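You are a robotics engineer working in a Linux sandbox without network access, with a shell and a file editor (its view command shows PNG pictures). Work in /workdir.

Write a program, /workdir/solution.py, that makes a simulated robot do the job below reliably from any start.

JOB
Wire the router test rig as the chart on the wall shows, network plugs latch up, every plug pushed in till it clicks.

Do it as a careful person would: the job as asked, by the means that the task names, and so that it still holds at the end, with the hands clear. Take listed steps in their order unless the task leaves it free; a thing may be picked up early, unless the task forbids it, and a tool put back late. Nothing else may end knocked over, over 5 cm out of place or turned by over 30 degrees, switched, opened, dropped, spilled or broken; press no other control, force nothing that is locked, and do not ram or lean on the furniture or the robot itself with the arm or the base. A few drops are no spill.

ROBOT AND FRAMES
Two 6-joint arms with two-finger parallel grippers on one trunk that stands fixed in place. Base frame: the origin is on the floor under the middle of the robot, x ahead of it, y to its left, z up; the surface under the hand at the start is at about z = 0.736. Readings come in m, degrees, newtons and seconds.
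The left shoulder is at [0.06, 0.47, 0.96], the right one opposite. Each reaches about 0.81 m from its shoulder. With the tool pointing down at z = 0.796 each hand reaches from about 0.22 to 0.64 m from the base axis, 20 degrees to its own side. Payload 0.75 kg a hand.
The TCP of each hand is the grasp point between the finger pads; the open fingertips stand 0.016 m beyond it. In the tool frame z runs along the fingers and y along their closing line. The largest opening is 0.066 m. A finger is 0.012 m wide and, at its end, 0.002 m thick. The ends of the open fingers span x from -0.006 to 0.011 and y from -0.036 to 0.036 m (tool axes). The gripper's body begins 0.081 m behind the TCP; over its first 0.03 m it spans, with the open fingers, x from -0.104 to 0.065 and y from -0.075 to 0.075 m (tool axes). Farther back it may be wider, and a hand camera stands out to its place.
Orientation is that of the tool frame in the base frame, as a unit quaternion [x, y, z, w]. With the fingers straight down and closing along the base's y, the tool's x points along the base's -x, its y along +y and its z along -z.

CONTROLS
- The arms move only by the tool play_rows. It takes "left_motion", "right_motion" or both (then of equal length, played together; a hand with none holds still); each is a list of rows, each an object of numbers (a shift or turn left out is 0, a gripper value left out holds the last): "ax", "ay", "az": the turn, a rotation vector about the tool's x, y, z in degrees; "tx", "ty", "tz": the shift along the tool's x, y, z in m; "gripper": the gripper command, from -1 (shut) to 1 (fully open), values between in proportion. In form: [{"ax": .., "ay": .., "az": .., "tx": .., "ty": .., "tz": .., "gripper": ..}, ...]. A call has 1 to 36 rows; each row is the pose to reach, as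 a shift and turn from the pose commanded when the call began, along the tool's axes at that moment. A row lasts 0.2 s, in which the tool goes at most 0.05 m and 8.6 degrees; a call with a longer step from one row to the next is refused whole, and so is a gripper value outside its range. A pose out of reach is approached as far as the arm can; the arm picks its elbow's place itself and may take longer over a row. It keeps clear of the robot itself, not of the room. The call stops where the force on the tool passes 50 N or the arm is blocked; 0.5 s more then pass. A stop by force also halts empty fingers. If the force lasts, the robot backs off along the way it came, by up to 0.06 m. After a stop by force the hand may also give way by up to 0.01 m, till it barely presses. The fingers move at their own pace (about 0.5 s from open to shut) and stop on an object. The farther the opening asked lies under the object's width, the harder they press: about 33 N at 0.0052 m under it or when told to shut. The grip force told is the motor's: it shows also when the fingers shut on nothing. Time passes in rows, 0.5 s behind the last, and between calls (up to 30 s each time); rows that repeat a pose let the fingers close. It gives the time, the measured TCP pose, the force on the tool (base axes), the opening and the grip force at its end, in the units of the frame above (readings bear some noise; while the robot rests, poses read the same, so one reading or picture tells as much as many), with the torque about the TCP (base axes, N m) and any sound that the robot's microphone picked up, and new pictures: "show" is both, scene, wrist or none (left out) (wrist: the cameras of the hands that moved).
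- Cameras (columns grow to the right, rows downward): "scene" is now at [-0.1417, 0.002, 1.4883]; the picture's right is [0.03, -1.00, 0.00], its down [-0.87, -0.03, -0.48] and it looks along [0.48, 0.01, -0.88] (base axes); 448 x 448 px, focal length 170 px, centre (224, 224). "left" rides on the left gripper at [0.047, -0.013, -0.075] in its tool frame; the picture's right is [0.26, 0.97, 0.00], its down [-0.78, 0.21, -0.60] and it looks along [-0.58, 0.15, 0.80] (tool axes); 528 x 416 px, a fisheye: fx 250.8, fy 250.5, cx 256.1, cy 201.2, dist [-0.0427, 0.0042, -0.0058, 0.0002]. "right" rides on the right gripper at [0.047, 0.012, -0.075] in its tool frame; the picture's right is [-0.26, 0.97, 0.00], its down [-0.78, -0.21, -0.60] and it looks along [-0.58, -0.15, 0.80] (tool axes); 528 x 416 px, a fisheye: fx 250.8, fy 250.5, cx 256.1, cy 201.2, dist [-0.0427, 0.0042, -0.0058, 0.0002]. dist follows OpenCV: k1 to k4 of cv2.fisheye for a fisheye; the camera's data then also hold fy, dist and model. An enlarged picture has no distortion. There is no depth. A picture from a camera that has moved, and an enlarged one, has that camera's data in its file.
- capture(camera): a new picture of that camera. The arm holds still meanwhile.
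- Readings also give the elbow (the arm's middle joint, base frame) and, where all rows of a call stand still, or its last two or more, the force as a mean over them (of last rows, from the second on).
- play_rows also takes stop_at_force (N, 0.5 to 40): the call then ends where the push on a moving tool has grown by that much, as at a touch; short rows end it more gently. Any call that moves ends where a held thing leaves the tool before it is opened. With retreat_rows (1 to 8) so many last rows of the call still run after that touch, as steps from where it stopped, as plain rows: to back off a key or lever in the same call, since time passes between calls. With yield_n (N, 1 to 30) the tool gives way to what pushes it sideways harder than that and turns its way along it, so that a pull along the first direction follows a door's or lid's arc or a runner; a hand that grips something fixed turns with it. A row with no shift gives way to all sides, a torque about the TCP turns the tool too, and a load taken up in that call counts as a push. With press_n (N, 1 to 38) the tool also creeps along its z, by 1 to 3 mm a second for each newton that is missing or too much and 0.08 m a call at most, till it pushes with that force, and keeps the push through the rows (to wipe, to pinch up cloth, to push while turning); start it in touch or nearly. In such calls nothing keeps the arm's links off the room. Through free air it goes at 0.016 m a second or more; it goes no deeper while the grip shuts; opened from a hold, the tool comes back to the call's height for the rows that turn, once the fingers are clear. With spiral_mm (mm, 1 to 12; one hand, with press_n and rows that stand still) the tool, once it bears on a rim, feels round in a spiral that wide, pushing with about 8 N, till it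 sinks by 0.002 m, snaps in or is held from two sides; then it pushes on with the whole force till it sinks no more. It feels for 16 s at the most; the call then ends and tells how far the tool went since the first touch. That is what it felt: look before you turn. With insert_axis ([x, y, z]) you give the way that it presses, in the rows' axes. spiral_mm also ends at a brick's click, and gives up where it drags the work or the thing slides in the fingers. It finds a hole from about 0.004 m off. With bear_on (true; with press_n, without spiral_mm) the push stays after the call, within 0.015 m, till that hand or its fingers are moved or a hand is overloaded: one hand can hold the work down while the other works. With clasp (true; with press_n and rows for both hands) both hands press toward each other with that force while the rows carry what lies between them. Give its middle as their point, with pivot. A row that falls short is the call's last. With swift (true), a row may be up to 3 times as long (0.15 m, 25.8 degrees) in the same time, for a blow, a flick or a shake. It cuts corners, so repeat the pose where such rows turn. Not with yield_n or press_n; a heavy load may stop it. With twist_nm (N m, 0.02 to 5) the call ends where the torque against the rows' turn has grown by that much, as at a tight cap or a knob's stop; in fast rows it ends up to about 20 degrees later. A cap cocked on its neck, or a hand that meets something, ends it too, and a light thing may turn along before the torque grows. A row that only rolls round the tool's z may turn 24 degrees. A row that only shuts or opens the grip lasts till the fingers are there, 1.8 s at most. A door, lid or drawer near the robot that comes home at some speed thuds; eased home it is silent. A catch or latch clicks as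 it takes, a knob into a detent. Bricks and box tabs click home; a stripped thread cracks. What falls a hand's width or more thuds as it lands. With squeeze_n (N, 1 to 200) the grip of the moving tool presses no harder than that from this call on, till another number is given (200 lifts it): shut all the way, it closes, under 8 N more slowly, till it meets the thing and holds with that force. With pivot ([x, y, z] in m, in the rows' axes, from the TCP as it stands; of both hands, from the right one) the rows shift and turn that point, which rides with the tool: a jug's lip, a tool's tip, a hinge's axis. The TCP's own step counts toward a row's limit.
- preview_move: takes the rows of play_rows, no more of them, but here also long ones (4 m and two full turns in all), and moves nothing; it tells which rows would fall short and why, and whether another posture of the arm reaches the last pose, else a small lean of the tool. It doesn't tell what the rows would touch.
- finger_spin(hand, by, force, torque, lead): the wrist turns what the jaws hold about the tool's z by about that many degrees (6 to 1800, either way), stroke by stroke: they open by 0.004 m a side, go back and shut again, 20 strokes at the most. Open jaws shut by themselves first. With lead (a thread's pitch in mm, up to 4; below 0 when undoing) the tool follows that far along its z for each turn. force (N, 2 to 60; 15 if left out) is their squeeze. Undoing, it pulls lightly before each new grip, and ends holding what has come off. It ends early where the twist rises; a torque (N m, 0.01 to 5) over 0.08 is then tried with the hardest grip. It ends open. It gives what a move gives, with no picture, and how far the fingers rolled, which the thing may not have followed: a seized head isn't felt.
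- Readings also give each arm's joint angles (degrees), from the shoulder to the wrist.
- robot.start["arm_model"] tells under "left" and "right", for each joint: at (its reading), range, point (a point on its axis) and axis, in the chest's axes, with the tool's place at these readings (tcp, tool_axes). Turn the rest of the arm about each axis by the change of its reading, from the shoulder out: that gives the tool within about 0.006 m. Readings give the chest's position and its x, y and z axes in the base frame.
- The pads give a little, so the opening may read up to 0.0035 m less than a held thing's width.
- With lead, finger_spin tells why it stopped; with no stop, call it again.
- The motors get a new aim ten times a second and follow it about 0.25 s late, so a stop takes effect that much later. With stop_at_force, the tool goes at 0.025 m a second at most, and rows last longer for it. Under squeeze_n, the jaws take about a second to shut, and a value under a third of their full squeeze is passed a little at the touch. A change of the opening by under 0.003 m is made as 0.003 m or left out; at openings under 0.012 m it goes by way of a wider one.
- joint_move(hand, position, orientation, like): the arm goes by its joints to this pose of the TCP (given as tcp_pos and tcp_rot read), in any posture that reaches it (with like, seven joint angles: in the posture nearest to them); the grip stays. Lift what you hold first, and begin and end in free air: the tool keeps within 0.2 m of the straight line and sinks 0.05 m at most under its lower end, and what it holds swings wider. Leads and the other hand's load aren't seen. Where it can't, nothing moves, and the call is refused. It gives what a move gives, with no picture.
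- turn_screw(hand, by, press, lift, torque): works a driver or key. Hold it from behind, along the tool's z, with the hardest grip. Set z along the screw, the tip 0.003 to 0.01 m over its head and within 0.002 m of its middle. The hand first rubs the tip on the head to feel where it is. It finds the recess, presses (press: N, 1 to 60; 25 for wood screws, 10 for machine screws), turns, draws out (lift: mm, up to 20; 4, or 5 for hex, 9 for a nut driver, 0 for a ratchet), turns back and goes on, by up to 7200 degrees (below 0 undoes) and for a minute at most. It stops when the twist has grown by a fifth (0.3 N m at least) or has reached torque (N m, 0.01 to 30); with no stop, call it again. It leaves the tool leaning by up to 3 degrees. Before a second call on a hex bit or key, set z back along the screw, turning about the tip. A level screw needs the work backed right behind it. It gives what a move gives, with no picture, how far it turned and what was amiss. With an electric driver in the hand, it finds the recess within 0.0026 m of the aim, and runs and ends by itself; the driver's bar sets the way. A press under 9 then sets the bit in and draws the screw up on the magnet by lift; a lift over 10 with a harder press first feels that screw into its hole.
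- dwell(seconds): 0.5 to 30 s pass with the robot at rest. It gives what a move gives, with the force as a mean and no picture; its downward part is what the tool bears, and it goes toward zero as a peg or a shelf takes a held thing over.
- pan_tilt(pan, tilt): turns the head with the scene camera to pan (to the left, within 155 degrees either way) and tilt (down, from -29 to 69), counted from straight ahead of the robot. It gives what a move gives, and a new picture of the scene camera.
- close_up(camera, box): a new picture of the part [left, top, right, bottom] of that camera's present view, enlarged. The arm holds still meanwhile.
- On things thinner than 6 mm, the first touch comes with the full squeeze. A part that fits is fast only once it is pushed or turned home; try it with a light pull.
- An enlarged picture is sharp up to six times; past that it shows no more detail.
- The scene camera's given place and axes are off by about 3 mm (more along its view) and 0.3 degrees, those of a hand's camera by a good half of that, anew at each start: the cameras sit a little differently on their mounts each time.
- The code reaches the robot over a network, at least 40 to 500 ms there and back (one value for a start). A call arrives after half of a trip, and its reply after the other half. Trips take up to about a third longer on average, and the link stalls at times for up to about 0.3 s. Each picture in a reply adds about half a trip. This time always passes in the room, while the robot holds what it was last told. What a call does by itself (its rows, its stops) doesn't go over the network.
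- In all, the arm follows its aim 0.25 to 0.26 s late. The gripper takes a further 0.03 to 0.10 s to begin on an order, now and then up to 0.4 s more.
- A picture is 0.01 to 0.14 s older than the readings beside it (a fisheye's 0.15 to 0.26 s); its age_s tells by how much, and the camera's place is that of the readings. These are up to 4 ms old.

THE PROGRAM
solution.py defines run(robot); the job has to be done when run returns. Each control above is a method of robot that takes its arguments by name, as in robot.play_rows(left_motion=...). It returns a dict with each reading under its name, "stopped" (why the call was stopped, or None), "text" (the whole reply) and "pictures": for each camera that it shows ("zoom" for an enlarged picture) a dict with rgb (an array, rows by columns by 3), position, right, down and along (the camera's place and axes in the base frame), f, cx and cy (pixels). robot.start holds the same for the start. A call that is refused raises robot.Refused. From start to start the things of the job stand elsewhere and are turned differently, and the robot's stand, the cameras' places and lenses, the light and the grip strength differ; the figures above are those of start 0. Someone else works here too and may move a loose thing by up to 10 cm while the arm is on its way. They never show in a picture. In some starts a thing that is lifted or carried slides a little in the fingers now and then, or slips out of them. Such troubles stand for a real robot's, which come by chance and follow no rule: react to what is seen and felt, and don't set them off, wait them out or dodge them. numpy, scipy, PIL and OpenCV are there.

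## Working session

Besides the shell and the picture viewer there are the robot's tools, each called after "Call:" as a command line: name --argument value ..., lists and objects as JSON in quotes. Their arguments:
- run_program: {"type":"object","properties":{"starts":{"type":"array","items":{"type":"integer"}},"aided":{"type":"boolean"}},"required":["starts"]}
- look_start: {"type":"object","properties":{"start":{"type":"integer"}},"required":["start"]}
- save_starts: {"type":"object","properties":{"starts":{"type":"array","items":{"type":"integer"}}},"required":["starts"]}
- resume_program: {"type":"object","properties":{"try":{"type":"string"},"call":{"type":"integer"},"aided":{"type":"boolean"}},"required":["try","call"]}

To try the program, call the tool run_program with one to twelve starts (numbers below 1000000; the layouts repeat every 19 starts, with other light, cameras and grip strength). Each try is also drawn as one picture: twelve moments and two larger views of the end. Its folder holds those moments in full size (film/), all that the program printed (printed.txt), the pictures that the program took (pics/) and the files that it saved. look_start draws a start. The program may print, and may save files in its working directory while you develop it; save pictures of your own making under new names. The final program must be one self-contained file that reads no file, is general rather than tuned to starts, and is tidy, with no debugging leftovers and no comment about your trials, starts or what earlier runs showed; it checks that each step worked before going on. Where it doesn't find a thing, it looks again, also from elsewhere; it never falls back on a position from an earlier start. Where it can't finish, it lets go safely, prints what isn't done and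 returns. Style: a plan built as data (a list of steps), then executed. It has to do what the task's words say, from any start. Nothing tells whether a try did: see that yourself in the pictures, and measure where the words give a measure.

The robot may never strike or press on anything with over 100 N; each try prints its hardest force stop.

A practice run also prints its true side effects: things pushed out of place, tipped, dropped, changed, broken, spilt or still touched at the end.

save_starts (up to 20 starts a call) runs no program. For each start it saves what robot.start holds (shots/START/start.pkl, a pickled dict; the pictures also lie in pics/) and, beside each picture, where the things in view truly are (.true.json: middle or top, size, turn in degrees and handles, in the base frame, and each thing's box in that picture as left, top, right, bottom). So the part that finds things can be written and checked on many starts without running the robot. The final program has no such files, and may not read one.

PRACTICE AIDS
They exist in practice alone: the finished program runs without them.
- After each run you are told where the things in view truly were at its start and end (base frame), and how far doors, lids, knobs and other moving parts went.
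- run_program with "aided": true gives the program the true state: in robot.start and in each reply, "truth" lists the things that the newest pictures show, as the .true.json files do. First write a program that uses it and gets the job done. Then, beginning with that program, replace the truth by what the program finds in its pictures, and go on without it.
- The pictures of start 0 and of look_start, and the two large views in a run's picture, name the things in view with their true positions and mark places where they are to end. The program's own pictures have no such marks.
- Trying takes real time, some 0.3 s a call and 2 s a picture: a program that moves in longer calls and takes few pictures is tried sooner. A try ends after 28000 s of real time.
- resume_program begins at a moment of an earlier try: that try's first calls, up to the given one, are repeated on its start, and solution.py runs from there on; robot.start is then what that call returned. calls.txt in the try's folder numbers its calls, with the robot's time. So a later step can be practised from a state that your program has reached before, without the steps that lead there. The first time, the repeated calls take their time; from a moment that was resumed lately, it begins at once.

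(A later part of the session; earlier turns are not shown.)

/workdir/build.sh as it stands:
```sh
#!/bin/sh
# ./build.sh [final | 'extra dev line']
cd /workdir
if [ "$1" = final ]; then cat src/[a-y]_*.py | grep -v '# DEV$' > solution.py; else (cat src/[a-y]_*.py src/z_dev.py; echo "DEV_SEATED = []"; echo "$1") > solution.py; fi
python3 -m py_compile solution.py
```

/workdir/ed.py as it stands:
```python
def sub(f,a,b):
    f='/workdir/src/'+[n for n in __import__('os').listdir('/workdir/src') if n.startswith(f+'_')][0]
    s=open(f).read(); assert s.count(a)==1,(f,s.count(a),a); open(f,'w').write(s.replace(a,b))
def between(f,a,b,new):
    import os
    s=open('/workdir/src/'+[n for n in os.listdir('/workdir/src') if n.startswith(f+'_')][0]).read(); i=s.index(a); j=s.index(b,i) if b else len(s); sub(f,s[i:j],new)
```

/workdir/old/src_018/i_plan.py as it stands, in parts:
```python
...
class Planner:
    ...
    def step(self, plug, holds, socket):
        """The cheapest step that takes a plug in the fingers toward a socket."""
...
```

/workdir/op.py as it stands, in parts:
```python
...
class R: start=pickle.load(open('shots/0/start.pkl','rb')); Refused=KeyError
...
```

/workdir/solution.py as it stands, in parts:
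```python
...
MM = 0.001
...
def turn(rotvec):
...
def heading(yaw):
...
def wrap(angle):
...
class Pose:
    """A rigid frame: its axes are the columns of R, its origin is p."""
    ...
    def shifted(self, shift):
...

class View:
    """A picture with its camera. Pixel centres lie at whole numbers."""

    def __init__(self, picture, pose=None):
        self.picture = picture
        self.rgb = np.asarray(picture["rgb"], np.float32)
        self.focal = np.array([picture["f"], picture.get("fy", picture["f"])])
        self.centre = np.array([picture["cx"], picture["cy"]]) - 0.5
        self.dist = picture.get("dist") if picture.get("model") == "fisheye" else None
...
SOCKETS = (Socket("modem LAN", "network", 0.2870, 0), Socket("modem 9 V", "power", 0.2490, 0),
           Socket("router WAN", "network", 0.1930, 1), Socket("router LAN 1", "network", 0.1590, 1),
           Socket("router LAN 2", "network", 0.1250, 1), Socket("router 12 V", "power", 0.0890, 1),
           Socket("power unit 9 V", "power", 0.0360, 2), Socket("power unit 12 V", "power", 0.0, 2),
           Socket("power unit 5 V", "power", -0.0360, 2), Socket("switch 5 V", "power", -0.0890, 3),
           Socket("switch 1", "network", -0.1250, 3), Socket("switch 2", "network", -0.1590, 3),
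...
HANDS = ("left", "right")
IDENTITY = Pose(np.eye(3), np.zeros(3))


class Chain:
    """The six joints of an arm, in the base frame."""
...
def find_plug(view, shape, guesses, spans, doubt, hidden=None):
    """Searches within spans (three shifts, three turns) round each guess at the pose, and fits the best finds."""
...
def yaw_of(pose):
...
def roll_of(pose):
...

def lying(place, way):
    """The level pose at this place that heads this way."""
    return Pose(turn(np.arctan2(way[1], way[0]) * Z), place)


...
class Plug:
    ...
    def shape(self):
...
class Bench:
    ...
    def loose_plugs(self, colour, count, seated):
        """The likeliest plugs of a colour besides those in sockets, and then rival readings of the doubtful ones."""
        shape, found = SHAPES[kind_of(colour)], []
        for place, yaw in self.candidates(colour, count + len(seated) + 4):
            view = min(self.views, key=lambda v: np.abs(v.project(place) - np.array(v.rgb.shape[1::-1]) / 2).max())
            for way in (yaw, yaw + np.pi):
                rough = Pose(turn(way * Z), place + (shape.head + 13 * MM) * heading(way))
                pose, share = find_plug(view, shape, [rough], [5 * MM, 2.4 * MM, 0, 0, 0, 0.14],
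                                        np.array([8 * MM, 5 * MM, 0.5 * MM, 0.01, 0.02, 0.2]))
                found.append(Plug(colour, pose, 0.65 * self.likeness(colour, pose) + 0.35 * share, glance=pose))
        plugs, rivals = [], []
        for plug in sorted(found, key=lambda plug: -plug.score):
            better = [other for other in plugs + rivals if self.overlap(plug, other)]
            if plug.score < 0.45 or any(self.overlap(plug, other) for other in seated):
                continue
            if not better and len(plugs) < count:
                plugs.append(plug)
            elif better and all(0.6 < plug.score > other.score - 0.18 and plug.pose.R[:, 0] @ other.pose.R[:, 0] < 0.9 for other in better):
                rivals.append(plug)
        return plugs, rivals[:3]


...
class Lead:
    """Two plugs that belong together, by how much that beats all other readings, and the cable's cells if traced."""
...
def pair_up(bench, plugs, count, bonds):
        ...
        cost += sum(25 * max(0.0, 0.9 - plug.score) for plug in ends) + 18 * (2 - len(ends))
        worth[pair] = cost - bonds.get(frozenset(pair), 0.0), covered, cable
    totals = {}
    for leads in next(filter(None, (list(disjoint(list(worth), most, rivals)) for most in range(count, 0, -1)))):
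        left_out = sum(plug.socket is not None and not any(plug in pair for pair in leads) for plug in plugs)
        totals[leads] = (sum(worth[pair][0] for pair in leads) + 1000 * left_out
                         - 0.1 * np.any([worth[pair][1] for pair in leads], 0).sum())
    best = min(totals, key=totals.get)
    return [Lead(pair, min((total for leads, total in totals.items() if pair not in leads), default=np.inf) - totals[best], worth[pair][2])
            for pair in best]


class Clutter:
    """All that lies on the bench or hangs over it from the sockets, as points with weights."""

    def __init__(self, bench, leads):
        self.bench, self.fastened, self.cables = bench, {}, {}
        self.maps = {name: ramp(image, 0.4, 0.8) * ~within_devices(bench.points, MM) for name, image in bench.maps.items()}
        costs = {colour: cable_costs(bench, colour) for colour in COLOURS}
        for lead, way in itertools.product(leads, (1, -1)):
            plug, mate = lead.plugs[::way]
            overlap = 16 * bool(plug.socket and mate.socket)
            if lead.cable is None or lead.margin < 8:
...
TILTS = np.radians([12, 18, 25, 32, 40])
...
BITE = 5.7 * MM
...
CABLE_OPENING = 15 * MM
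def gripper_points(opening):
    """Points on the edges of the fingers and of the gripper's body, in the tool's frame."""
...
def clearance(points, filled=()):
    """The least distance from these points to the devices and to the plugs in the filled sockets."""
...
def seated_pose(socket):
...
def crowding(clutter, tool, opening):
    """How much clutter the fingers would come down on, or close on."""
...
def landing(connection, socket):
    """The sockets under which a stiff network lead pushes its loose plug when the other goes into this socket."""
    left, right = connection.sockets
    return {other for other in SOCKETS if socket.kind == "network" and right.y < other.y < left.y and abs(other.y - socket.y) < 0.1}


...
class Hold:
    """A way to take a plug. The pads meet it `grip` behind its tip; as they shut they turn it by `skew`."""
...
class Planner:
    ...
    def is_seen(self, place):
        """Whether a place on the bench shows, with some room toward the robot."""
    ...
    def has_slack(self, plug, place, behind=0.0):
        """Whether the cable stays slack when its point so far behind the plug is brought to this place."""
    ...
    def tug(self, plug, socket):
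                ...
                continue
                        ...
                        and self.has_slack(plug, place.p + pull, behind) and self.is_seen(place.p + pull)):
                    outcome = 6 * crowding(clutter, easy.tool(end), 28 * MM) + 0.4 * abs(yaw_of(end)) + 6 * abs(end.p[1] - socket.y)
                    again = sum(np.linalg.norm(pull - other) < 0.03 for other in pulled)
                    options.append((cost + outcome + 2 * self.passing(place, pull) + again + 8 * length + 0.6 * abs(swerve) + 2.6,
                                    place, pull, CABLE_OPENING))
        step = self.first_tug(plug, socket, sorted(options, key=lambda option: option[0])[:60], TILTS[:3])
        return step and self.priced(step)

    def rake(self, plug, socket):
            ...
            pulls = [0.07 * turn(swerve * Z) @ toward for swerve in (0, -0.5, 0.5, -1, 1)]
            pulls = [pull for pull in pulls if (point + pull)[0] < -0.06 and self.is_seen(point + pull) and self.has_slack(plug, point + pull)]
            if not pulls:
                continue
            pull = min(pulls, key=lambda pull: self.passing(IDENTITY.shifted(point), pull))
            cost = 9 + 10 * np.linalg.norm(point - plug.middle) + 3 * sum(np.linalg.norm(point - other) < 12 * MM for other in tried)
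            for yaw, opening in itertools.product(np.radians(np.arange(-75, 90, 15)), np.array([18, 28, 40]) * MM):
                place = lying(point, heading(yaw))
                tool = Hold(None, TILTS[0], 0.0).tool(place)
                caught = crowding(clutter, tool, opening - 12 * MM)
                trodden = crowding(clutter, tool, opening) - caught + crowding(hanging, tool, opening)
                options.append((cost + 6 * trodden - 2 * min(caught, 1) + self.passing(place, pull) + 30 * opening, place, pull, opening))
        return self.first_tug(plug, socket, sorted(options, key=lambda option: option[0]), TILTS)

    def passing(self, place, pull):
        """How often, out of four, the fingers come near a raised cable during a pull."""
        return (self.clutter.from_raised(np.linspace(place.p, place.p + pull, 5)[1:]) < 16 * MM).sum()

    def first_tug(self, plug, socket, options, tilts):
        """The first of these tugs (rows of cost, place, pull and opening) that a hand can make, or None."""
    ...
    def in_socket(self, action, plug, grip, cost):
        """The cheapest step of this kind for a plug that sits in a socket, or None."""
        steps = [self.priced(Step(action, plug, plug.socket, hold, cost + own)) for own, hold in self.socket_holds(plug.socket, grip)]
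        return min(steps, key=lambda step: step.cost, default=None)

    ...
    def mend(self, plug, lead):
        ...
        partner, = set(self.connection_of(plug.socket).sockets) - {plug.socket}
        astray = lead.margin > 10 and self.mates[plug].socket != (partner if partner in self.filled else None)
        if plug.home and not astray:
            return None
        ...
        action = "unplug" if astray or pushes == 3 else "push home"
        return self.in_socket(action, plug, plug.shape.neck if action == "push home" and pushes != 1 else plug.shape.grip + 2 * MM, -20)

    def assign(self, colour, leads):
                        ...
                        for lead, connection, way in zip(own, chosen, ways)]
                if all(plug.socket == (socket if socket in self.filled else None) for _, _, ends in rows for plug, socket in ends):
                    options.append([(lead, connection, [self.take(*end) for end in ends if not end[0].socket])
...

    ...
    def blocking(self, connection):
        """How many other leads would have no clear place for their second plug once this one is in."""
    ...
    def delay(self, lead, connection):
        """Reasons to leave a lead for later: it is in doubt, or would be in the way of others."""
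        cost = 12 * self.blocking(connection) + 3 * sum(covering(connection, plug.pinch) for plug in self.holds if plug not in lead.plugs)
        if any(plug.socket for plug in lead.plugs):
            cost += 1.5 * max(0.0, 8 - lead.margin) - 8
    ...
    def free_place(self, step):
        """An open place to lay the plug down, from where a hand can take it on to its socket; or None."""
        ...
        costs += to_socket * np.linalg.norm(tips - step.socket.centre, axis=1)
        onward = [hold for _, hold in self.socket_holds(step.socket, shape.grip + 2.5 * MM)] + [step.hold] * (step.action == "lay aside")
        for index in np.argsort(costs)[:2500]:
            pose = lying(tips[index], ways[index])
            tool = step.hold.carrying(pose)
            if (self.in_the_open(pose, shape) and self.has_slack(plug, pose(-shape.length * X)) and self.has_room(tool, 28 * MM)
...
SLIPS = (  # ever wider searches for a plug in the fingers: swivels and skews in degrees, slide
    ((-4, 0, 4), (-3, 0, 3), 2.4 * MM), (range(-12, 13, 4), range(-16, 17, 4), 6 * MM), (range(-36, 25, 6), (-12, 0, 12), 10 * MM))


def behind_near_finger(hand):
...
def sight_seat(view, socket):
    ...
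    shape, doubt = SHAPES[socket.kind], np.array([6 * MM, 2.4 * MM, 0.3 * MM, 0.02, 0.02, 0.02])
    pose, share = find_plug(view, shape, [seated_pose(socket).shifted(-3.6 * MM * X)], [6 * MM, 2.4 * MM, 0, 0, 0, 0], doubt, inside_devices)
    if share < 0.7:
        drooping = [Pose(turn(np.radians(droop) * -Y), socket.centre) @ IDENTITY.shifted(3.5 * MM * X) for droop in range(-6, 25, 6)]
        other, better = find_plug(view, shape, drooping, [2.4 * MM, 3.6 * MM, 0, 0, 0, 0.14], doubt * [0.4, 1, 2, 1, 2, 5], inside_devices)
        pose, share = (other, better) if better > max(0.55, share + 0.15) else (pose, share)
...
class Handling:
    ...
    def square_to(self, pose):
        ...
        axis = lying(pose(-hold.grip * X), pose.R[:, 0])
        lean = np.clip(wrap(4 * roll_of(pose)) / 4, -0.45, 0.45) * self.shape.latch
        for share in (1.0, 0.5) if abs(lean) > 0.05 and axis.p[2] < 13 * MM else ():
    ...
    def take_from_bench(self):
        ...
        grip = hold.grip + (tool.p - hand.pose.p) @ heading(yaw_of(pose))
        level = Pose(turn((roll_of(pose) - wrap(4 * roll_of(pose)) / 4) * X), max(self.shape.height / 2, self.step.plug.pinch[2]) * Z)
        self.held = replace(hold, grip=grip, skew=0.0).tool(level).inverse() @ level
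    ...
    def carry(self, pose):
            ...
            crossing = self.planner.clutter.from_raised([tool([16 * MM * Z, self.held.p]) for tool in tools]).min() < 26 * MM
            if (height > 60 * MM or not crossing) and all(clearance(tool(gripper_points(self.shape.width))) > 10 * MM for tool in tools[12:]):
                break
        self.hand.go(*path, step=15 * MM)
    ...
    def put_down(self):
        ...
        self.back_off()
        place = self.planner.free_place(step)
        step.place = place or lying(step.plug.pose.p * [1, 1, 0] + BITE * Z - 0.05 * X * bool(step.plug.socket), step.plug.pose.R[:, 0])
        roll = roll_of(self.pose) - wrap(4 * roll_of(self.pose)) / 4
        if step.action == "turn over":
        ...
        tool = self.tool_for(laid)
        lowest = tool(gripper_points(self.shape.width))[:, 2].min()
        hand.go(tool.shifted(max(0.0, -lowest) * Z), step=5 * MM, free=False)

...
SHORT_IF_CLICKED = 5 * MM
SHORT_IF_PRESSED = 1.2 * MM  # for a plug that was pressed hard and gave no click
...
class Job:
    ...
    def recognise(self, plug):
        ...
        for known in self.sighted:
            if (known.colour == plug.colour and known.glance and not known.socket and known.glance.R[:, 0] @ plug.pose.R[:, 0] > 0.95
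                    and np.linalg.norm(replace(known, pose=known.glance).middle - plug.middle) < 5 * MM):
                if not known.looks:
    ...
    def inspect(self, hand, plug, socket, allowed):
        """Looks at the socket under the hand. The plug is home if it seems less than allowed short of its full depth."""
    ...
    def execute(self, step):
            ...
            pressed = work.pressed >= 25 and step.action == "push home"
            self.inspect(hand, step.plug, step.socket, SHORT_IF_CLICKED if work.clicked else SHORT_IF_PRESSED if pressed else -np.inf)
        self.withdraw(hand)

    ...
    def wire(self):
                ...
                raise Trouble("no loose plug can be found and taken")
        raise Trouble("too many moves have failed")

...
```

```bash
cd /workdir && python3 - <<'EOF'
from ed import sub, between
sub('c','IDENTITY = Pose(np.eye(3), np.zeros(3))\n','')
sub('a','''class View:''','''IDENTITY = Pose(np.eye(3), np.zeros(3))


class View:''')
sub('f','''            elif better and all(0.6 < plug.score > other.score - 0.18 and plug.pose.R[:, 0] @ other.pose.R[:, 0] < 0.9 for other in better):
''','''            elif better and all(plug.score > max(0.6, other.score - 0.18) and plug.pose.R[:, 0] @ other.pose.R[:, 0] < 0.9
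                                for other in better):
''')
sub('f','''def lying(''','''def nearest_face(pose):
    """The roll, in whole quarter turns, at which a plug would lie flat."""
    return roll_of(pose) - wrap(4 * roll_of(pose)) / 4


def lying(''')
between('h','''    return [Lead(pair, min(''','''

class Clutter''','''    without = {pair: min((total for leads, total in totals.items() if pair not in leads), default=np.inf) for pair in best}
    return [Lead(pair, without[pair] - totals[best], worth[pair][2]) for pair in best]
''')
sub('i','''    return {other for other in SOCKETS if socket.kind == "network" and right.y''','''    return {other for other in SOCKETS
            if socket.kind == "network" and right.y''')
sub('i','''                    outcome = 6 * crowding(clutter, easy.tool(end), 28 * MM) + 0.4 * abs(yaw_of(end)) + 6 * abs(end.p[1] - socket.y)
                    again = sum(np.linalg.norm(pull - other) < 0.03 for other in pulled)
                    options.append((cost + outcome + 2 * self.passing(place, pull) + again + 8 * length + 0.6 * abs(swerve) + 2.6,
                                    place, pull, CABLE_OPENING))
''','''                    effort = 2.6 + 8 * length + 0.6 * abs(swerve) + 2 * self.passing(place.p, pull)
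                    effort += sum(np.linalg.norm(pull - other) < 0.03 for other in pulled)
                    outcome = 6 * crowding(clutter, easy.tool(end), 28 * MM) + 6 * abs(end.p[1] - socket.y)
                    options.append((cost + effort + outcome + 0.4 * abs(yaw_of(end)), place, pull, CABLE_OPENING))
''')
between('i','''            pulls = [pull for pull in pulls if''','''        return self.first_tug(plug, socket, sorted(options, key=lambda option: option[0]), TILTS)''','''            pulls = [pull for pull in pulls
                     if (point + pull)[0] < -0.06 and self.is_seen(point + pull) and self.has_slack(plug, point + pull)]
            if not pulls:
                continue
            pull = min(pulls, key=lambda pull: self.passing(point, pull))
            cost = 9 + 10 * np.linalg.norm(point - plug.middle) + self.passing(point, pull)
            cost += 3 * sum(np.linalg.norm(point - other) < 12 * MM for other in tried)
            for yaw, opening in itertools.product(np.radians(np.arange(-75, 90, 15)), np.array([18, 28, 40]) * MM):
                place = lying(point, heading(yaw))
                tool = Hold(None, TILTS[0], 0.0).tool(place)
                caught = crowding(clutter, tool, opening - 12 * MM)
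                trodden = crowding(clutter, tool, opening) - caught + crowding(hanging, tool, opening)
                options.append((cost + 6 * trodden - 2 * min(caught, 1) + 30 * opening, place, pull, opening))
''')
sub('i','''    def passing(self, place, pull):''','''    def passing(self, start, pull):''')
sub('i','np.linspace(place.p, place.p + pull, 5)[1:]','np.linspace(start, start + pull, 5)[1:]')
sub('i','cost + own)) for own, hold in','cost + own))\n                 for own, hold in')
sub('i','''        return self.in_socket(action, plug, plug.shape.neck if action == "push home" and pushes != 1 else plug.shape.grip + 2 * MM, -20)
''','''        by_neck = action == "push home" and pushes != 1
        return self.in_socket(action, plug, plug.shape.neck if by_neck else plug.shape.grip + 2 * MM, -20)
''')
sub('i','else None) for _, _, ends in rows for plug','else None)\n                       for _, _, ends in rows for plug')
sub('i','''        cost = 12 * self.blocking(connection) + 3 * sum(''','''        cost = 12 * self.blocking(connection)
        cost += 3 * sum(''')
sub('i','''shape.grip + 2.5 * MM)] + [step.hold] * (step.action == "lay aside")
''','''shape.grip + 2.5 * MM)]
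        if step.action == "lay aside":
            onward.append(step.hold)
''')
sub('j','''2.4 * MM), (range(-12, 13, 4), range(-16, 17, 4), 6 * MM), (range''','''2.4 * MM),
    (range(-12, 13, 4), range(-16, 17, 4), 6 * MM),
    (range''')
sub('j','''    pose, share = find_plug(view, shape, [seated_pose(socket).shifted(-3.6 * MM * X)], [6''','''    half_in = seated_pose(socket).shifted(-3.6 * MM * X)
    pose, share = find_plug(view, shape, [half_in], [6''')
sub('j','(3.5 * MM * X) for droop in','(3.5 * MM * X)\n                    for droop in')
sub('j','0, 0, 0, 0.14], doubt * [0.4','0, 0, 0, 0.14],\n                                  doubt * [0.4')
sub('j','turn((roll_of(pose) - wrap(4 * roll_of(pose)) / 4) * X)','turn(nearest_face(pose) * X)')
sub('j','np.clip(wrap(4 * roll_of(pose)) / 4, -0.45','np.clip(roll_of(pose) - nearest_face(pose), -0.45')
sub('j','roll = roll_of(self.pose) - wrap(4 * roll_of(self.pose)) / 4','roll = nearest_face(self.pose)')
sub('j','''            if (height > 60 * MM or not crossing) and all(clearance(tool(gripper_points(self.shape.width))) > 10 * MM for tool in tools[12:]):
''','''            room = min(clearance(tool(gripper_points(self.shape.width))) for tool in tools[12:])
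            if room > 10 * MM and (height > 60 * MM or not crossing):
''')
sub('j','''        place = self.planner.free_place(step)
        step.place = place or lying(step.plug.pose.p * [1, 1, 0] + BITE * Z - 0.05 * X * bool(step.plug.socket), step.plug.pose.R[:, 0])
''','''        before = step.plug.pose.p * [1, 1, 0] + BITE * Z - 0.05 * X * bool(step.plug.socket)
        step.place = self.planner.free_place(step) or lying(before, step.plug.pose.R[:, 0])
''')
sub('k','not known.socket and known.glance.R[:, 0]','not known.socket\n                    and known.glance.R[:, 0]')
sub('k','''            self.inspect(hand, step.plug, step.socket, SHORT_IF_CLICKED if work.clicked else SHORT_IF_PRESSED if pressed else -np.inf)
''','''            allowed = SHORT_IF_CLICKED if work.clicked else SHORT_IF_PRESSED if pressed else -np.inf
            self.inspect(hand, step.plug, step.socket, allowed)
''')
EOF
./build.sh final; python3 tmp/lint.py; awk 'length>130' solution.py | wc -l
./build.sh 'MOST_MOVES = 9
_latch = shows_latch; FORCED = [False]
def shows_latch(view, pose): return _latch(view, pose) and (FORCED.pop() if FORCED else True)
_delay = Planner.delay
Planner.delay = lambda self, lead, c: _delay(self, lead, c) - 30 * (c.colour == "yellow")'; python3 op.py 029_start47 11 19 | cut -c1-100
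```

```text
unused ['__call__', '__str__', '__matmul__', 'run']
undefined set()
attrs set()
0
11 time 4.6 0.7 [33, 33, 22]
   tug yellow 10 left 12 0 0 15 False 3.7 [-162.5 -119.     5.9] [-54.3   0.1   0.3] 0.91
       [-194.   -73.     2.5] [-52.9   0.    0. ] [-18.1  23.9  -0. ]
   plug in yellow 4 left 25 0 28 28 False 5.4 [-96.3 -47.6   5.7] [-24.4   0.4   0.6] 0.92
   plug in black 9 right 25 0 22 25 False 14.0 [-41.6 -77.3   4.8] [20.1  1.7 -0. ] 0.98
   plug in black 8 right 18 0 22 18 False 14.3 [-70.8 -28.5   5.4] [70.1  0.2 -0.1] 0.95
19 time 5.3 3.0 [31, 22, 4]
   tug black 9 right 18 0 0 18 False 12.5 [-13.4 -23.4   5.4] [86.8  0.2  0. ] 0.85
       [-14. -86.   4.] [0. 0. 0.] [-62.3  32.    0. ]
   tug black 8 right 18 0 0 18 False 15.1 [-38.3 -14.3   5.4] [107.5   0.3   0. ] 0.77
       [-14. -86.   4.] [0. 0. 0.] [-64.3  27.7   0. ]
```

Call:
run_program --starts '[41,45]' --aided true

```text
start 41: the program ran to its end; ended at 623 s after 297 calls; force stops 0; side effects: none; picture: runs/033_start41/film.png
truly, at the start (base frame, m): blue network lead middle [0.351, 0.21, 0.736]; blue network plug middle [0.42, 0.244, 0.737], turned -80.0 degrees; blue network plug middle [0.427, 0.203, 0.737], turned -79.0 degrees; yellow network lead middle [0.311, -0.029, 0.734]; yellow network plug middle [0.423, -0.005, 0.737], turned -87.0 degrees; yellow network plug middle [0.406, -0.065, 0.737], turned -89.0 degrees; green network lead middle [0.242, -0.207, 0.735]; green network plug middle [0.321, -0.205, 0.737], turned -118.0 degrees; green network plug middle [0.298, -0.253, 0.738], turned -89.0 degrees; power lead middle [0.272, 0.165, 0.734]; power plug middle [0.363, 0.202, 0.737], turned -82.0 degrees; power plug middle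 [0.368, 0.16, 0.737], turned -79.0 degrees; power lead middle [0.329, 0.107, 0.735]; power plug middle [0.422, 0.069, 0.737], turned -122.0 degrees; power plug middle [0.392, 0.039, 0.737], turned -124.0 degrees; power lead middle [0.287, -0.081, 0.736]
truly, at the end (base frame, m): blue network lead middle [0.407, 0.247, 0.756]; blue network plug middle [0.483, 0.286, 0.761], turned -96.0 degrees; blue network plug middle [0.473, 0.193, 0.761], turned -96.0 degrees; yellow network lead middle [0.372, 0.01, 0.752]; yellow network plug middle [0.466, 0.125, 0.761], turned -95.0 degrees; yellow network plug middle [0.439, -0.123, 0.761], turned -98.0 degrees; green network lead middle [0.242, -0.207, 0.735]; green network plug middle [0.321, -0.205, 0.737], turned -118.0 degrees; green network plug middle [0.298, -0.253, 0.738], turned -89.0 degrees; power lead middle [0.281, 0.133, 0.734]; power plug middle [0.362, 0.205, 0.737], turned -64.0 degrees; power plug middle [0.371, 0.137, 0.738], turned -54.0 degrees; power lead middle [0.368, 0.07, 0.746]; power plug middle [0.46, 0.089, 0.761], turned -96.0 degrees; power plug middle [0.451, 0.001, 0.761], turned -96.0 degrees; power lead middle [0.35, -0.053, 0.752]
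[59] the plug isn't latch up
[295] Stopped, unable to plug in the leads: too many moves have failed
[297] Not done: black lead from modem 9 V to power unit 9 V
[297] Not done: green lead from switch 3 to disk station LAN
8 moves, 668 s

start 45: the program ran to its end; ended at 513 s after 245 calls; force stops 2, the hardest at 50 N; side effects: none; picture: runs/033_start45/film.png
truly, at the start (base frame, m): blue network lead middle [0.259, 0.258, 0.744]; blue network plug middle [0.332, 0.279, 0.747], turned -88.0 degrees; blue network plug middle [0.332, 0.242, 0.747], turned -92.0 degrees; yellow network lead middle [0.287, -0.144, 0.745]; yellow network plug middle [0.381, -0.094, 0.747], turned -75.0 degrees; yellow network plug middle [0.393, -0.142, 0.747], turned -78.0 degrees; green network lead middle [0.28, -0.274, 0.744]; green network plug middle [0.353, -0.251, 0.747], turned -89.0 degrees; green network plug middle [0.354, -0.293, 0.747], turned -89.0 degrees; power lead middle [0.295, 0.189, 0.743]; power plug middle [0.382, 0.174, 0.746], turned -143.0 degrees; power plug middle [0.367, 0.11, 0.746], turned -132.0 degrees; power lead middle [0.261, 0.002, 0.743]; power plug middle [0.351, 0.034, 0.746], turned -70.0 degrees; power plug middle [0.353, 0.005, 0.746], turned -98.0 degrees; power lead middle [0.255, -0.2, 0.743]
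truly, at the end (base frame, m): blue network lead middle [0.259, 0.258, 0.744]; blue network plug middle [0.332, 0.242, 0.747], turned -92.0 degrees; yellow network lead middle [0.368, -0.032, 0.758]; yellow network plug middle [0.453, 0.089, 0.771], turned -92.0 degrees; yellow network plug middle [0.441, -0.16, 0.771], turned -94.0 degrees; green network lead middle [0.28, -0.274, 0.744]; green network plug middle [0.353, -0.251, 0.747], turned -89.0 degrees; green network plug middle [0.354, -0.293, 0.747], turned -89.0 degrees; power lead middle [0.295, 0.189, 0.743]; power plug middle [0.382, 0.174, 0.746], turned -143.0 degrees; power plug middle [0.367, 0.11, 0.746], turned -132.0 degrees; power lead middle [0.341, 0.052, 0.752]; power plug middle [0.45, 0.054, 0.772], turned -95.0 degrees; power plug middle [0.382, -0.044, 0.747], turned -158.0 degrees; power lead middle [0.257, -0.201, 0.743]; power plug middle [0.321, -0.139, 0.747], turned -71.0 degrees
[94] the plug isn't latch up
[140] the plug sits askew in the fingers
[243] Stopped, unable to plug in the leads: too many moves have failed
[245] Not done: black lead from power unit 5 V to switch 5 V
[245] Not done: black lead from modem 9 V to power unit 9 V
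[245] Not done: black lead from router 12 V to power unit 12 V
[245] Not done: green lead from switch 3 to disk station LAN
[245] Not done: blue lead from modem LAN to router WAN
8 moves, 590 s
```

```bash
cd /workdir && python3 lg.py 033; for s in 41 45; do python3 lg.py 033_start$s 51 125 | grep -E "spot|gauge|latch|the |stop" | head -14 | cut -c1-90; done
```

```text
== runs/033_start41
0@51:plug yel switch1 r ! plug isn't latch up | 1@69:plug yel terLAN2 l | 2@96:plug yel switch1 r | 3@125:plug bla unit5V r | 4@154:plug bla witch5V r | 5@183:plug bla uter12V l | 6@211:plug bla unit12V l | 7@241:plug blu modemLAN l | 8@270:plug blu outerWAN l
== runs/033_start45
0@51:lay bla uter12V l | 1@69:lay bla unit12V r | 2@86:plug yel switch1 r ! plug isn't latch up | 3@104:plug yel switch1 r | 4@132:plug yel terLAN2 l ! plug sits askew in the fing | 5@150:hand yel terLAN2 r | 6@168:lay bla uter12V l | 7@186:plug yel terLAN2 l | 8@217:plug bla uter12V l
[53] spot [-26.3 -67.2 4.3] [ 6.7 -0.6 0.1] share 0.93 gap 31.9
[59] gauge [-30.6 -65.8 30.1] [ 6.3 -0.3 0.5] share 0.88 gap 12.9
[59] latch 0.25
[59] the plug isn't latch up
[71] spot [-19.9 -12.4 5.4] [-11.6 -0.2 -0.5] share 0.93 gap 31.9
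[76] gauge [-25.3 -10.7 28.7] [-10.5 -0.1 -0.3] share 0.91 gap 13.2
[76] latch 0.27
[79] gauge [-18.2 125.1 27.7] [-0.2 0.2 -0.1] share 0.92 gap 12.9
[99] spot [-39.5 -49.5 4.7] [-43.3 -0.7 0.3] share 0.96 gap 31.9
[105] gauge [-44.1 -49.2 26.5] [-43.5 -0.6 0.8] share 0.84 gap 13.2
[105] latch 0.23
[108] gauge [ -17.7 -124.6 28.1] [-0.4 -0. -0.5] share 0.90 gap 13.2
[53] spot [-89.7 71.8 3.5] [23.2 1. 0.1] share 0.76 gap 31.9
[59] gauge [-94.8 71.4 28.2] [22.7 0.5 -0.1] share 0.77 gap 9.6
[71] spot [-83.6 32. 3.2] [-9.3 -1.3 0. ] share 0.85 gap 31.9
[76] gauge [-89.8 35.7 29.1] [-9.9 0.6 0.7] share 0.76 gap 9.6
[89] spot [ -36.7 -102.8 5. ] [15.6 -0.5 -0.1] share 0.92 gap 31.6
[94] gauge [ -41.7 -100.5 30.4] [15.5 -0.1 0. ] share 0.89 gap 13.0
[94] latch 0.29
[94] the plug isn't latch up
[96] stop stopped in row 6 (right hand): the force on the tool passed its limit at 50 N (t
[106] spot [-42.9 -93.2 4.9] [27.8 -0.5 -0.4] share 0.90 gap 31.9
[111] gauge [-50.6 -89.6 28.4] [29.1 -0. -0.5] share 0.87 gap 13.0
[111] latch 0.29
[114] gauge [ -19.4 -124.5 28. ] [0.2 0.1 0.4] share 0.88 gap 13.0
```

```bash
cd /workdir && python3 - <<'EOF'
from ed import sub, between
sub('j','''        lowest = tool(gripper_points(self.shape.width))[:, 2].min()
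''','''        lowest = tool(gripper_points(self.shape.width))[:, 2].min() - 15 * MM * (step.action == "turn over")
''')
sub('k','"too many moves have failed"','"it takes too many moves"')
EOF
./build.sh final; python3 tmp/lint.py; cp -r src old/src_034; cp solution.py old/final_034.py
grep -n "#" solution.py | grep -v "# -----" | cut -c1-150; grep -n "print(" solution.py | cut -c1-150; sed -n '/^PLAN = /,$p' solution.py
cat fin.py | head -20; cat runs/032_start39/pics/004_zoom.json | tr -d ' \n' | cut -c1-300
```

```text
unused ['__str__', '__call__', '__matmul__', 'run']
undefined set()
attrs set()
1139:CABLES = {"blue": 220, "green": 220, "yellow": 340, "black": 308}  # lengths in mm, which is in cells
1140:SAGS = {"power": ((0.12, 14), (0.3, 6), (0.6, 3)),  # how a cable may hang from a socket: slope, least height in mm
1773:SLIPS = (  # ever wider searches for a plug in the fingers: swivels and skews in degrees, slide
1867:PUSHES = {  # force in N, width of the feeling spiral in mm, upward slope against the arm's give
2092:CALIBRATION_POSES = (  # place in mm, y toward the hand's own side; heading and tilt in degrees
2096:SHORT_IF_PRESSED = 1.2 * MM  # for a plug that was pressed hard and gave no click
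2236:            print(f"   the plug is {'not fully' if plug.socket else 'not'} in {socket.name}")
2246:            print(f"   {trouble}")
2282:                print(f"{step.action}: {step.plug.colour} plug, {step.socket.name}, {step.hold.hand.name} hand")
2311:            print(f"{'Done' if set(connection.sockets) <= home else 'Not done'}: {connection}")
2313:            print("Not done: no lead is plugged in")
2331:            print(f"Stopped, unable to {name}: {trouble}")
PLAN = [
    ("clear the head camera's view", Job.clear_view),
    ("find the rig", Job.locate_rig),
    ("read the chart", Job.read_chart),
    ("calibrate the hands", Job.calibrate_hands),
    ("plug in the leads", Job.wire),
]


def run(robot):
    job = Job(robot)
    for name, stage in PLAN:
        try:
            stage(job)
        except Exception as trouble:
            print(f"Stopped, unable to {name}: {trouble}")
            job.stand_down()
            break
    job.report()
"""fin.py RUN: last survey picture of each try, without marks; last seat readings"""
from dl import *
import re
ims=[]
for d in sorted(sum((glob.glob(f'runs/{a}*') for a in sys.argv[1:]),[])):
    V=pickle.load(open(d+'/surveys.pkl','rb'))[-1][1]; im=u8(mosaic([View(fat(p),Pose(r,t)) for p,r,t in V],grid([-0.075,0.0,0.028],-Y,-X,(0.66,0.22),0.85*MM))[0],1.25)
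    cv2.putText(im,d[5:],(5,250),0,0.6,(0,255,255),2); ims.append(im)
    L=open(d+'/log.txt').read(); S={int(m[3]):(float(m[1]),float(m[2])) for m in re.finditer(r'seat \[ *(\S+) .*share (\S+) (\d+)',L)}
    print(d[5:],'snaps',len(re.findall(r'\] snap|heard snap',L)),'pops',L.count('pop'),' '.join(f'{k}:{v[0]:+.1f}'+'?'*(v[1]<0.5) for k,v in sorted(S.items())))
mont(ims,'tmp/a.png',2,1)
{"position":[-0.1321,0.0066,1.4995],"right":[0.0871,-0.9962,0.0],"down":[-0.7847,-0.0686,-0.616],"along":[0.6137,0.0537,-0.7877],"f":1079.0,"cx":542.3,"cy":224.0,"age_s":0.03}
```

Call:
run_program --starts '[100,101,102,103,104,105,106,107,108,109,110,118]'

```text
start 100: the program ran to its end; ended at 921 s after 467 calls; force stops 0; side effects: none; picture: runs/034_start100/film.png
truly, at the start (base frame, m): blue network lead middle [0.268, 0.279, 0.733]; blue network plug middle [0.336, 0.316, 0.736], turned -81.0 degrees; blue network plug middle [0.344, 0.271, 0.736], turned -74.0 degrees; yellow network lead middle [0.299, 0.008, 0.733]; yellow network plug middle [0.398, 0.029, 0.736], turned -95.0 degrees; yellow network plug middle [0.406, -0.006, 0.736], turned -89.0 degrees; green network lead middle [0.309, -0.211, 0.733]; green network plug middle [0.392, -0.192, 0.736], turned -95.0 degrees; green network plug middle [0.36, -0.28, 0.736], turned -127.0 degrees; power lead middle [0.288, 0.207, 0.732]; power plug middle [0.362, 0.197, 0.736], turned -142.0 degrees; power plug middle [0.385, 0.164, 0.736], turned -107.0 degrees; power lead middle [0.34, 0.087, 0.732]; power plug middle [0.419, 0.116, 0.736], turned -93.0 degrees; power plug middle [0.444, 0.093, 0.736], turned -76.0 degrees; power lead middle [0.266, -0.117, 0.732]
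truly, at the end (base frame, m): blue network lead middle [0.417, 0.259, 0.754]; blue network plug middle [0.49, 0.302, 0.76], turned -92.0 degrees; blue network plug middle [0.486, 0.209, 0.76], turned -93.0 degrees; yellow network lead middle [0.398, 0.019, 0.75]; yellow network plug middle [0.483, 0.141, 0.76], turned -92.0 degrees; yellow network plug middle [0.473, -0.109, 0.76], turned -93.0 degrees; green network lead middle [0.397, -0.211, 0.755]; power lead middle [0.451, 0.124, 0.759]; power plug middle [0.486, 0.264, 0.76], turned -89.0 degrees; power plug middle [0.478, 0.052, 0.76], turned -92.0 degrees; power lead middle [0.386, 0.067, 0.745]; power plug middle [0.48, 0.105, 0.761], turned -92.0 degrees; power plug middle [0.476, 0.017, 0.76], turned -96.0 degrees; power lead middle [0.38, -0.044, 0.749]; power plug middle [0.475, -0.02, 0.76], turned -92.0 degrees; power plug middle [0.473, -0.073, 0.76], turned -91.0 degrees
plug in: green plug, disk station LAN, right hand
plug in: green plug, switch 3, right hand
plug in: blue plug, router WAN, left hand
plug in: blue plug, modem LAN, left hand
plug in: black plug, power unit 9 V, left hand
plug in: black plug, modem 9 V, left hand
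lay aside: yellow plug, router LAN 2, left hand
plug in: black plug, power unit 12 V, left hand
plug in: black plug, router 12 V, left hand
plug in: yellow plug, switch 1, right hand
tug: yellow plug, router LAN 2, left hand
plug in: yellow plug, router LAN 2, left hand
plug in: black plug, power unit 5 V, right hand
plug in: black plug, switch 5 V, right hand
Done: black lead from power unit 5 V to switch 5 V
Done: black lead from modem 9 V to power unit 9 V
Done: black lead from router 12 V to power unit 12 V
Done: yellow lead from router LAN 2 to switch 1
Done: green lead from switch 3 to disk station LAN
Done: blue lead from modem LAN to router WAN

start 101: the program ran to its end; ended at 1165 s after 529 calls; force stops 3, the hardest at 50 N; side effects: none; picture: runs/034_start101/film.png
truly, at the start (base frame, m): blue network lead middle [0.344, 0.374, 0.729]; blue network plug middle [0.419, 0.38, 0.732], turned -103.0 degrees; blue network plug middle [0.408, 0.326, 0.732], turned -117.0 degrees; yellow network lead middle [0.326, -0.106, 0.731]; yellow network plug middle [0.394, -0.024, 0.732], turned -39.0 degrees; yellow network plug middle [0.433, -0.089, 0.732], turned -88.0 degrees; green network lead middle [0.27, -0.246, 0.729]; green network plug middle [0.347, -0.239, 0.732], turned -115.0 degrees; green network plug middle [0.331, -0.284, 0.732], turned -81.0 degrees; power lead middle [0.323, 0.118, 0.728]; power plug middle [0.412, 0.16, 0.732], turned -79.0 degrees; power plug middle [0.422, 0.083, 0.732], turned -99.0 degrees; power lead middle [0.268, 0.047, 0.728]; power plug middle [0.384, 0.059, 0.732], turned -89.0 degrees; power plug middle [0.323, 0.044, 0.732], turned -56.0 degrees; power lead middle [0.297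, -0.156, 0.728]
truly, at the end (base frame, m): blue network lead middle [0.391, 0.233, 0.749]; blue network plug middle [0.462, 0.28, 0.756], turned -89.0 degrees; blue network plug middle [0.462, 0.187, 0.756], turned -91.0 degrees; yellow network lead middle [0.382, -0.006, 0.746]; yellow network plug middle [0.462, 0.118, 0.756], turned -89.0 degrees; yellow network plug middle [0.462, -0.131, 0.756], turned -92.0 degrees; green network lead middle [0.389, -0.234, 0.75]; power lead middle [0.384, 0.137, 0.745]; power plug middle [0.46, 0.242, 0.756], turned -89.0 degrees; power plug middle [0.46, 0.03, 0.757], turned -91.0 degrees; power lead middle [0.369, 0.035, 0.74]; power plug middle [0.46, 0.083, 0.756], turned -90.0 degrees; power plug middle [0.46, -0.006, 0.756], turned -90.0 degrees; power lead middle [0.366, -0.069, 0.744]; power plug middle [0.459, -0.042, 0.756], turned -92.0 degrees; switch plate middle [0.222, 0.539, 0.739], turned -90.0 degrees
plug in: blue plug, router WAN, left hand
plug in: blue plug, modem LAN, left hand
plug in: green plug, switch 3, right hand
plug in: green plug, disk station LAN, right hand
lay aside: black plug, router 12 V, left hand
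plug in: black plug, modem 9 V, left hand
plug in: black plug, power unit 9 V, left hand
plug in: black plug, router 12 V, left hand
plug in: black plug, power unit 12 V, left hand
lay aside: black plug, power unit 5 V, right hand
plug in: yellow plug, switch 1, right hand
hand over: yellow plug, router LAN 2, right hand
plug in: yellow plug, router LAN 2, left hand
plug in: black plug, power unit 5 V, right hand
   the plug is not fully in power unit 5 V
push home: black plug, power unit 5 V, right hand
plug in: black plug, switch 5 V, right hand
   the plug isn't where it was seen
tug: black plug, switch 5 V, right hand
plug in: black plug, switch 5 V, right hand
Done: black lead from power unit 5 V to switch 5 V
Done: black lead from modem 9 V to power unit 9 V
Done: black lead from router 12 V to power unit 12 V
Done: yellow lead from router LAN 2 to switch 1
Done: green lead from switch 3 to disk station LAN
Done: blue lead from modem LAN to router WAN

start 102: the program ran to its end; ended at 917 s after 478 calls; force stops 0; side effects: none; picture: runs/034_start102/film.png
truly, at the start (base frame, m): blue network lead middle [0.259, 0.257, 0.744]; blue network plug middle [0.332, 0.278, 0.747], turned -87.0 degrees; blue network plug middle [0.333, 0.242, 0.747], turned -91.0 degrees; yellow network lead middle [0.286, -0.145, 0.745]; yellow network plug middle [0.38, -0.095, 0.747], turned -76.0 degrees; yellow network plug middle [0.393, -0.142, 0.747], turned -78.0 degrees; green network lead middle [0.28, -0.274, 0.744]; green network plug middle [0.353, -0.251, 0.747], turned -89.0 degrees; green network plug middle [0.354, -0.293, 0.747], turned -89.0 degrees; power lead middle [0.296, 0.189, 0.743]; power plug middle [0.382, 0.174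, 0.746], turned -143.0 degrees; power plug middle [0.368, 0.11, 0.746], turned -132.0 degrees; power lead middle [0.261, 0.002, 0.743]; power plug middle [0.351, 0.034, 0.746], turned -70.0 degrees; power plug middle [0.352, 0.003, 0.746], turned -99.0 degrees; power lead middle [0.255, -0.2, 0.743]
truly, at the end (base frame, m): blue network lead middle [0.388, 0.207, 0.765]; blue network plug middle [0.462, 0.251, 0.771], turned -92.0 degrees; blue network plug middle [0.457, 0.158, 0.771], turned -94.0 degrees; yellow network lead middle [0.367, -0.032, 0.759]; yellow network plug middle [0.454, 0.089, 0.771], turned -91.0 degrees; yellow network plug middle [0.441, -0.16, 0.771], turned -94.0 degrees; green network lead middle [0.363, -0.262, 0.767]; power lead middle [0.376, 0.109, 0.76]; power plug middle [0.458, 0.213, 0.771], turned -93.0 degrees; power plug middle [0.447, 0.001, 0.771], turned -93.0 degrees; power lead middle [0.356, 0.009, 0.754]; power plug middle [0.45, 0.053, 0.771], turned -92.0 degrees; power plug middle [0.446, -0.035, 0.771], turned -93.0 degrees; power lead middle [0.349, -0.095, 0.758]; power plug middle [0.444, -0.071, 0.771], turned -93.0 degrees; power plug middle [0.441, -0.124, 0.771], turned -93.0 degrees
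plug in: black plug, router 12 V, left hand
plug in: black plug, power unit 12 V, left hand
plug in: yellow plug, switch 1, right hand
plug in: yellow plug, router LAN 2, left hand
   the plug sits askew in the fingers
hand over: yellow plug, router LAN 2, right hand
plug in: yellow plug, router LAN 2, left hand
plug in: black plug, power unit 5 V, right hand
plug in: black plug, switch 5 V, right hand
plug in: green plug, switch 3, right hand
plug in: green plug, disk station LAN, right hand
lay aside: black plug, modem 9 V, left hand
plug in: blue plug, router WAN, left hand
plug in: blue plug, modem LAN, left hand
plug in: black plug, modem 9 V, left hand
plug in: black plug, power unit 9 V, left hand
Done: black lead from power unit 5 V to switch 5 V
Done: black lead from modem 9 V to power unit 9 V
Done: black lead from router 12 V to power unit 12 V
Done: yellow lead from router LAN 2 to switch 1
Done: green lead from switch 3 to disk station LAN
Done: blue lead from modem LAN to router WAN

start 103: the program ran to its end; ended at 1099 s after 589 calls; force stops 0; side effects: none; picture: runs/034_start103/film.png
truly, at the start (base frame, m): blue network lead middle [0.32, 0.297, 0.729]; blue network plug middle [0.406, 0.31, 0.732], turned -82.0 degrees; blue network plug middle [0.373, 0.249, 0.732], turned -113.0 degrees; yellow network lead middle [0.337, 0.036, 0.731]; yellow network plug middle [0.442, 0.006, 0.732], turned -126.0 degrees; yellow network plug middle [0.401, -0.054, 0.732], turned -132.0 degrees; green network lead middle [0.352, -0.208, 0.729]; green network plug middle [0.422, -0.177, 0.732], turned -83.0 degrees; green network plug middle [0.427, -0.219, 0.732], turned -83.0 degrees; power lead middle [0.301, 0.102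, 0.728]; power plug middle [0.387, 0.148, 0.731], turned -75.0 degrees; power plug middle [0.398, 0.107, 0.731], turned -75.0 degrees; power lead middle [0.264, 0.028, 0.728]; power plug middle [0.35, 0.046, 0.731], turned -97.0 degrees; power plug middle [0.364, 0.024, 0.731], turned -80.0 degrees; power lead middle [0.272, -0.062, 0.728]
truly, at the end (base frame, m): blue network lead middle [0.378, 0.239, 0.748]; blue network plug middle [0.449, 0.286, 0.756], turned -88.0 degrees; blue network plug middle [0.45, 0.193, 0.756], turned -91.0 degrees; yellow network lead middle [0.39, -0.009, 0.749]; yellow network plug middle [0.456, -0.125, 0.756], turned -88.0 degrees; yellow network plug middle [0.452, 0.124, 0.756], turned -87.0 degrees; green network lead middle [0.385, -0.232, 0.751]; green network plug middle [0.457, -0.193, 0.756], turned -88.0 degrees; power lead middle [0.373, 0.142, 0.744]; power plug middle [0.448, 0.248, 0.756], turned -88.0 degrees; power plug middle [0.452, 0.036, 0.755], turned -90.0 degrees; power lead middle [0.36, 0.039, 0.738]; power plug middle [0.451, 0.089, 0.755], turned -89.0 degrees; power plug middle [0.452, 0.0, 0.755], turned -89.0 degrees; power lead middle [0.362, -0.065, 0.745]; power plug middle [0.453, -0.037, 0.756], turned -88.0 degrees
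plug in: blue plug, modem LAN, left hand
plug in: blue plug, router WAN, left hand
plug in: green plug, switch 3, right hand
tug: green plug, disk station LAN, right hand
plug in: green plug, disk station LAN, right hand
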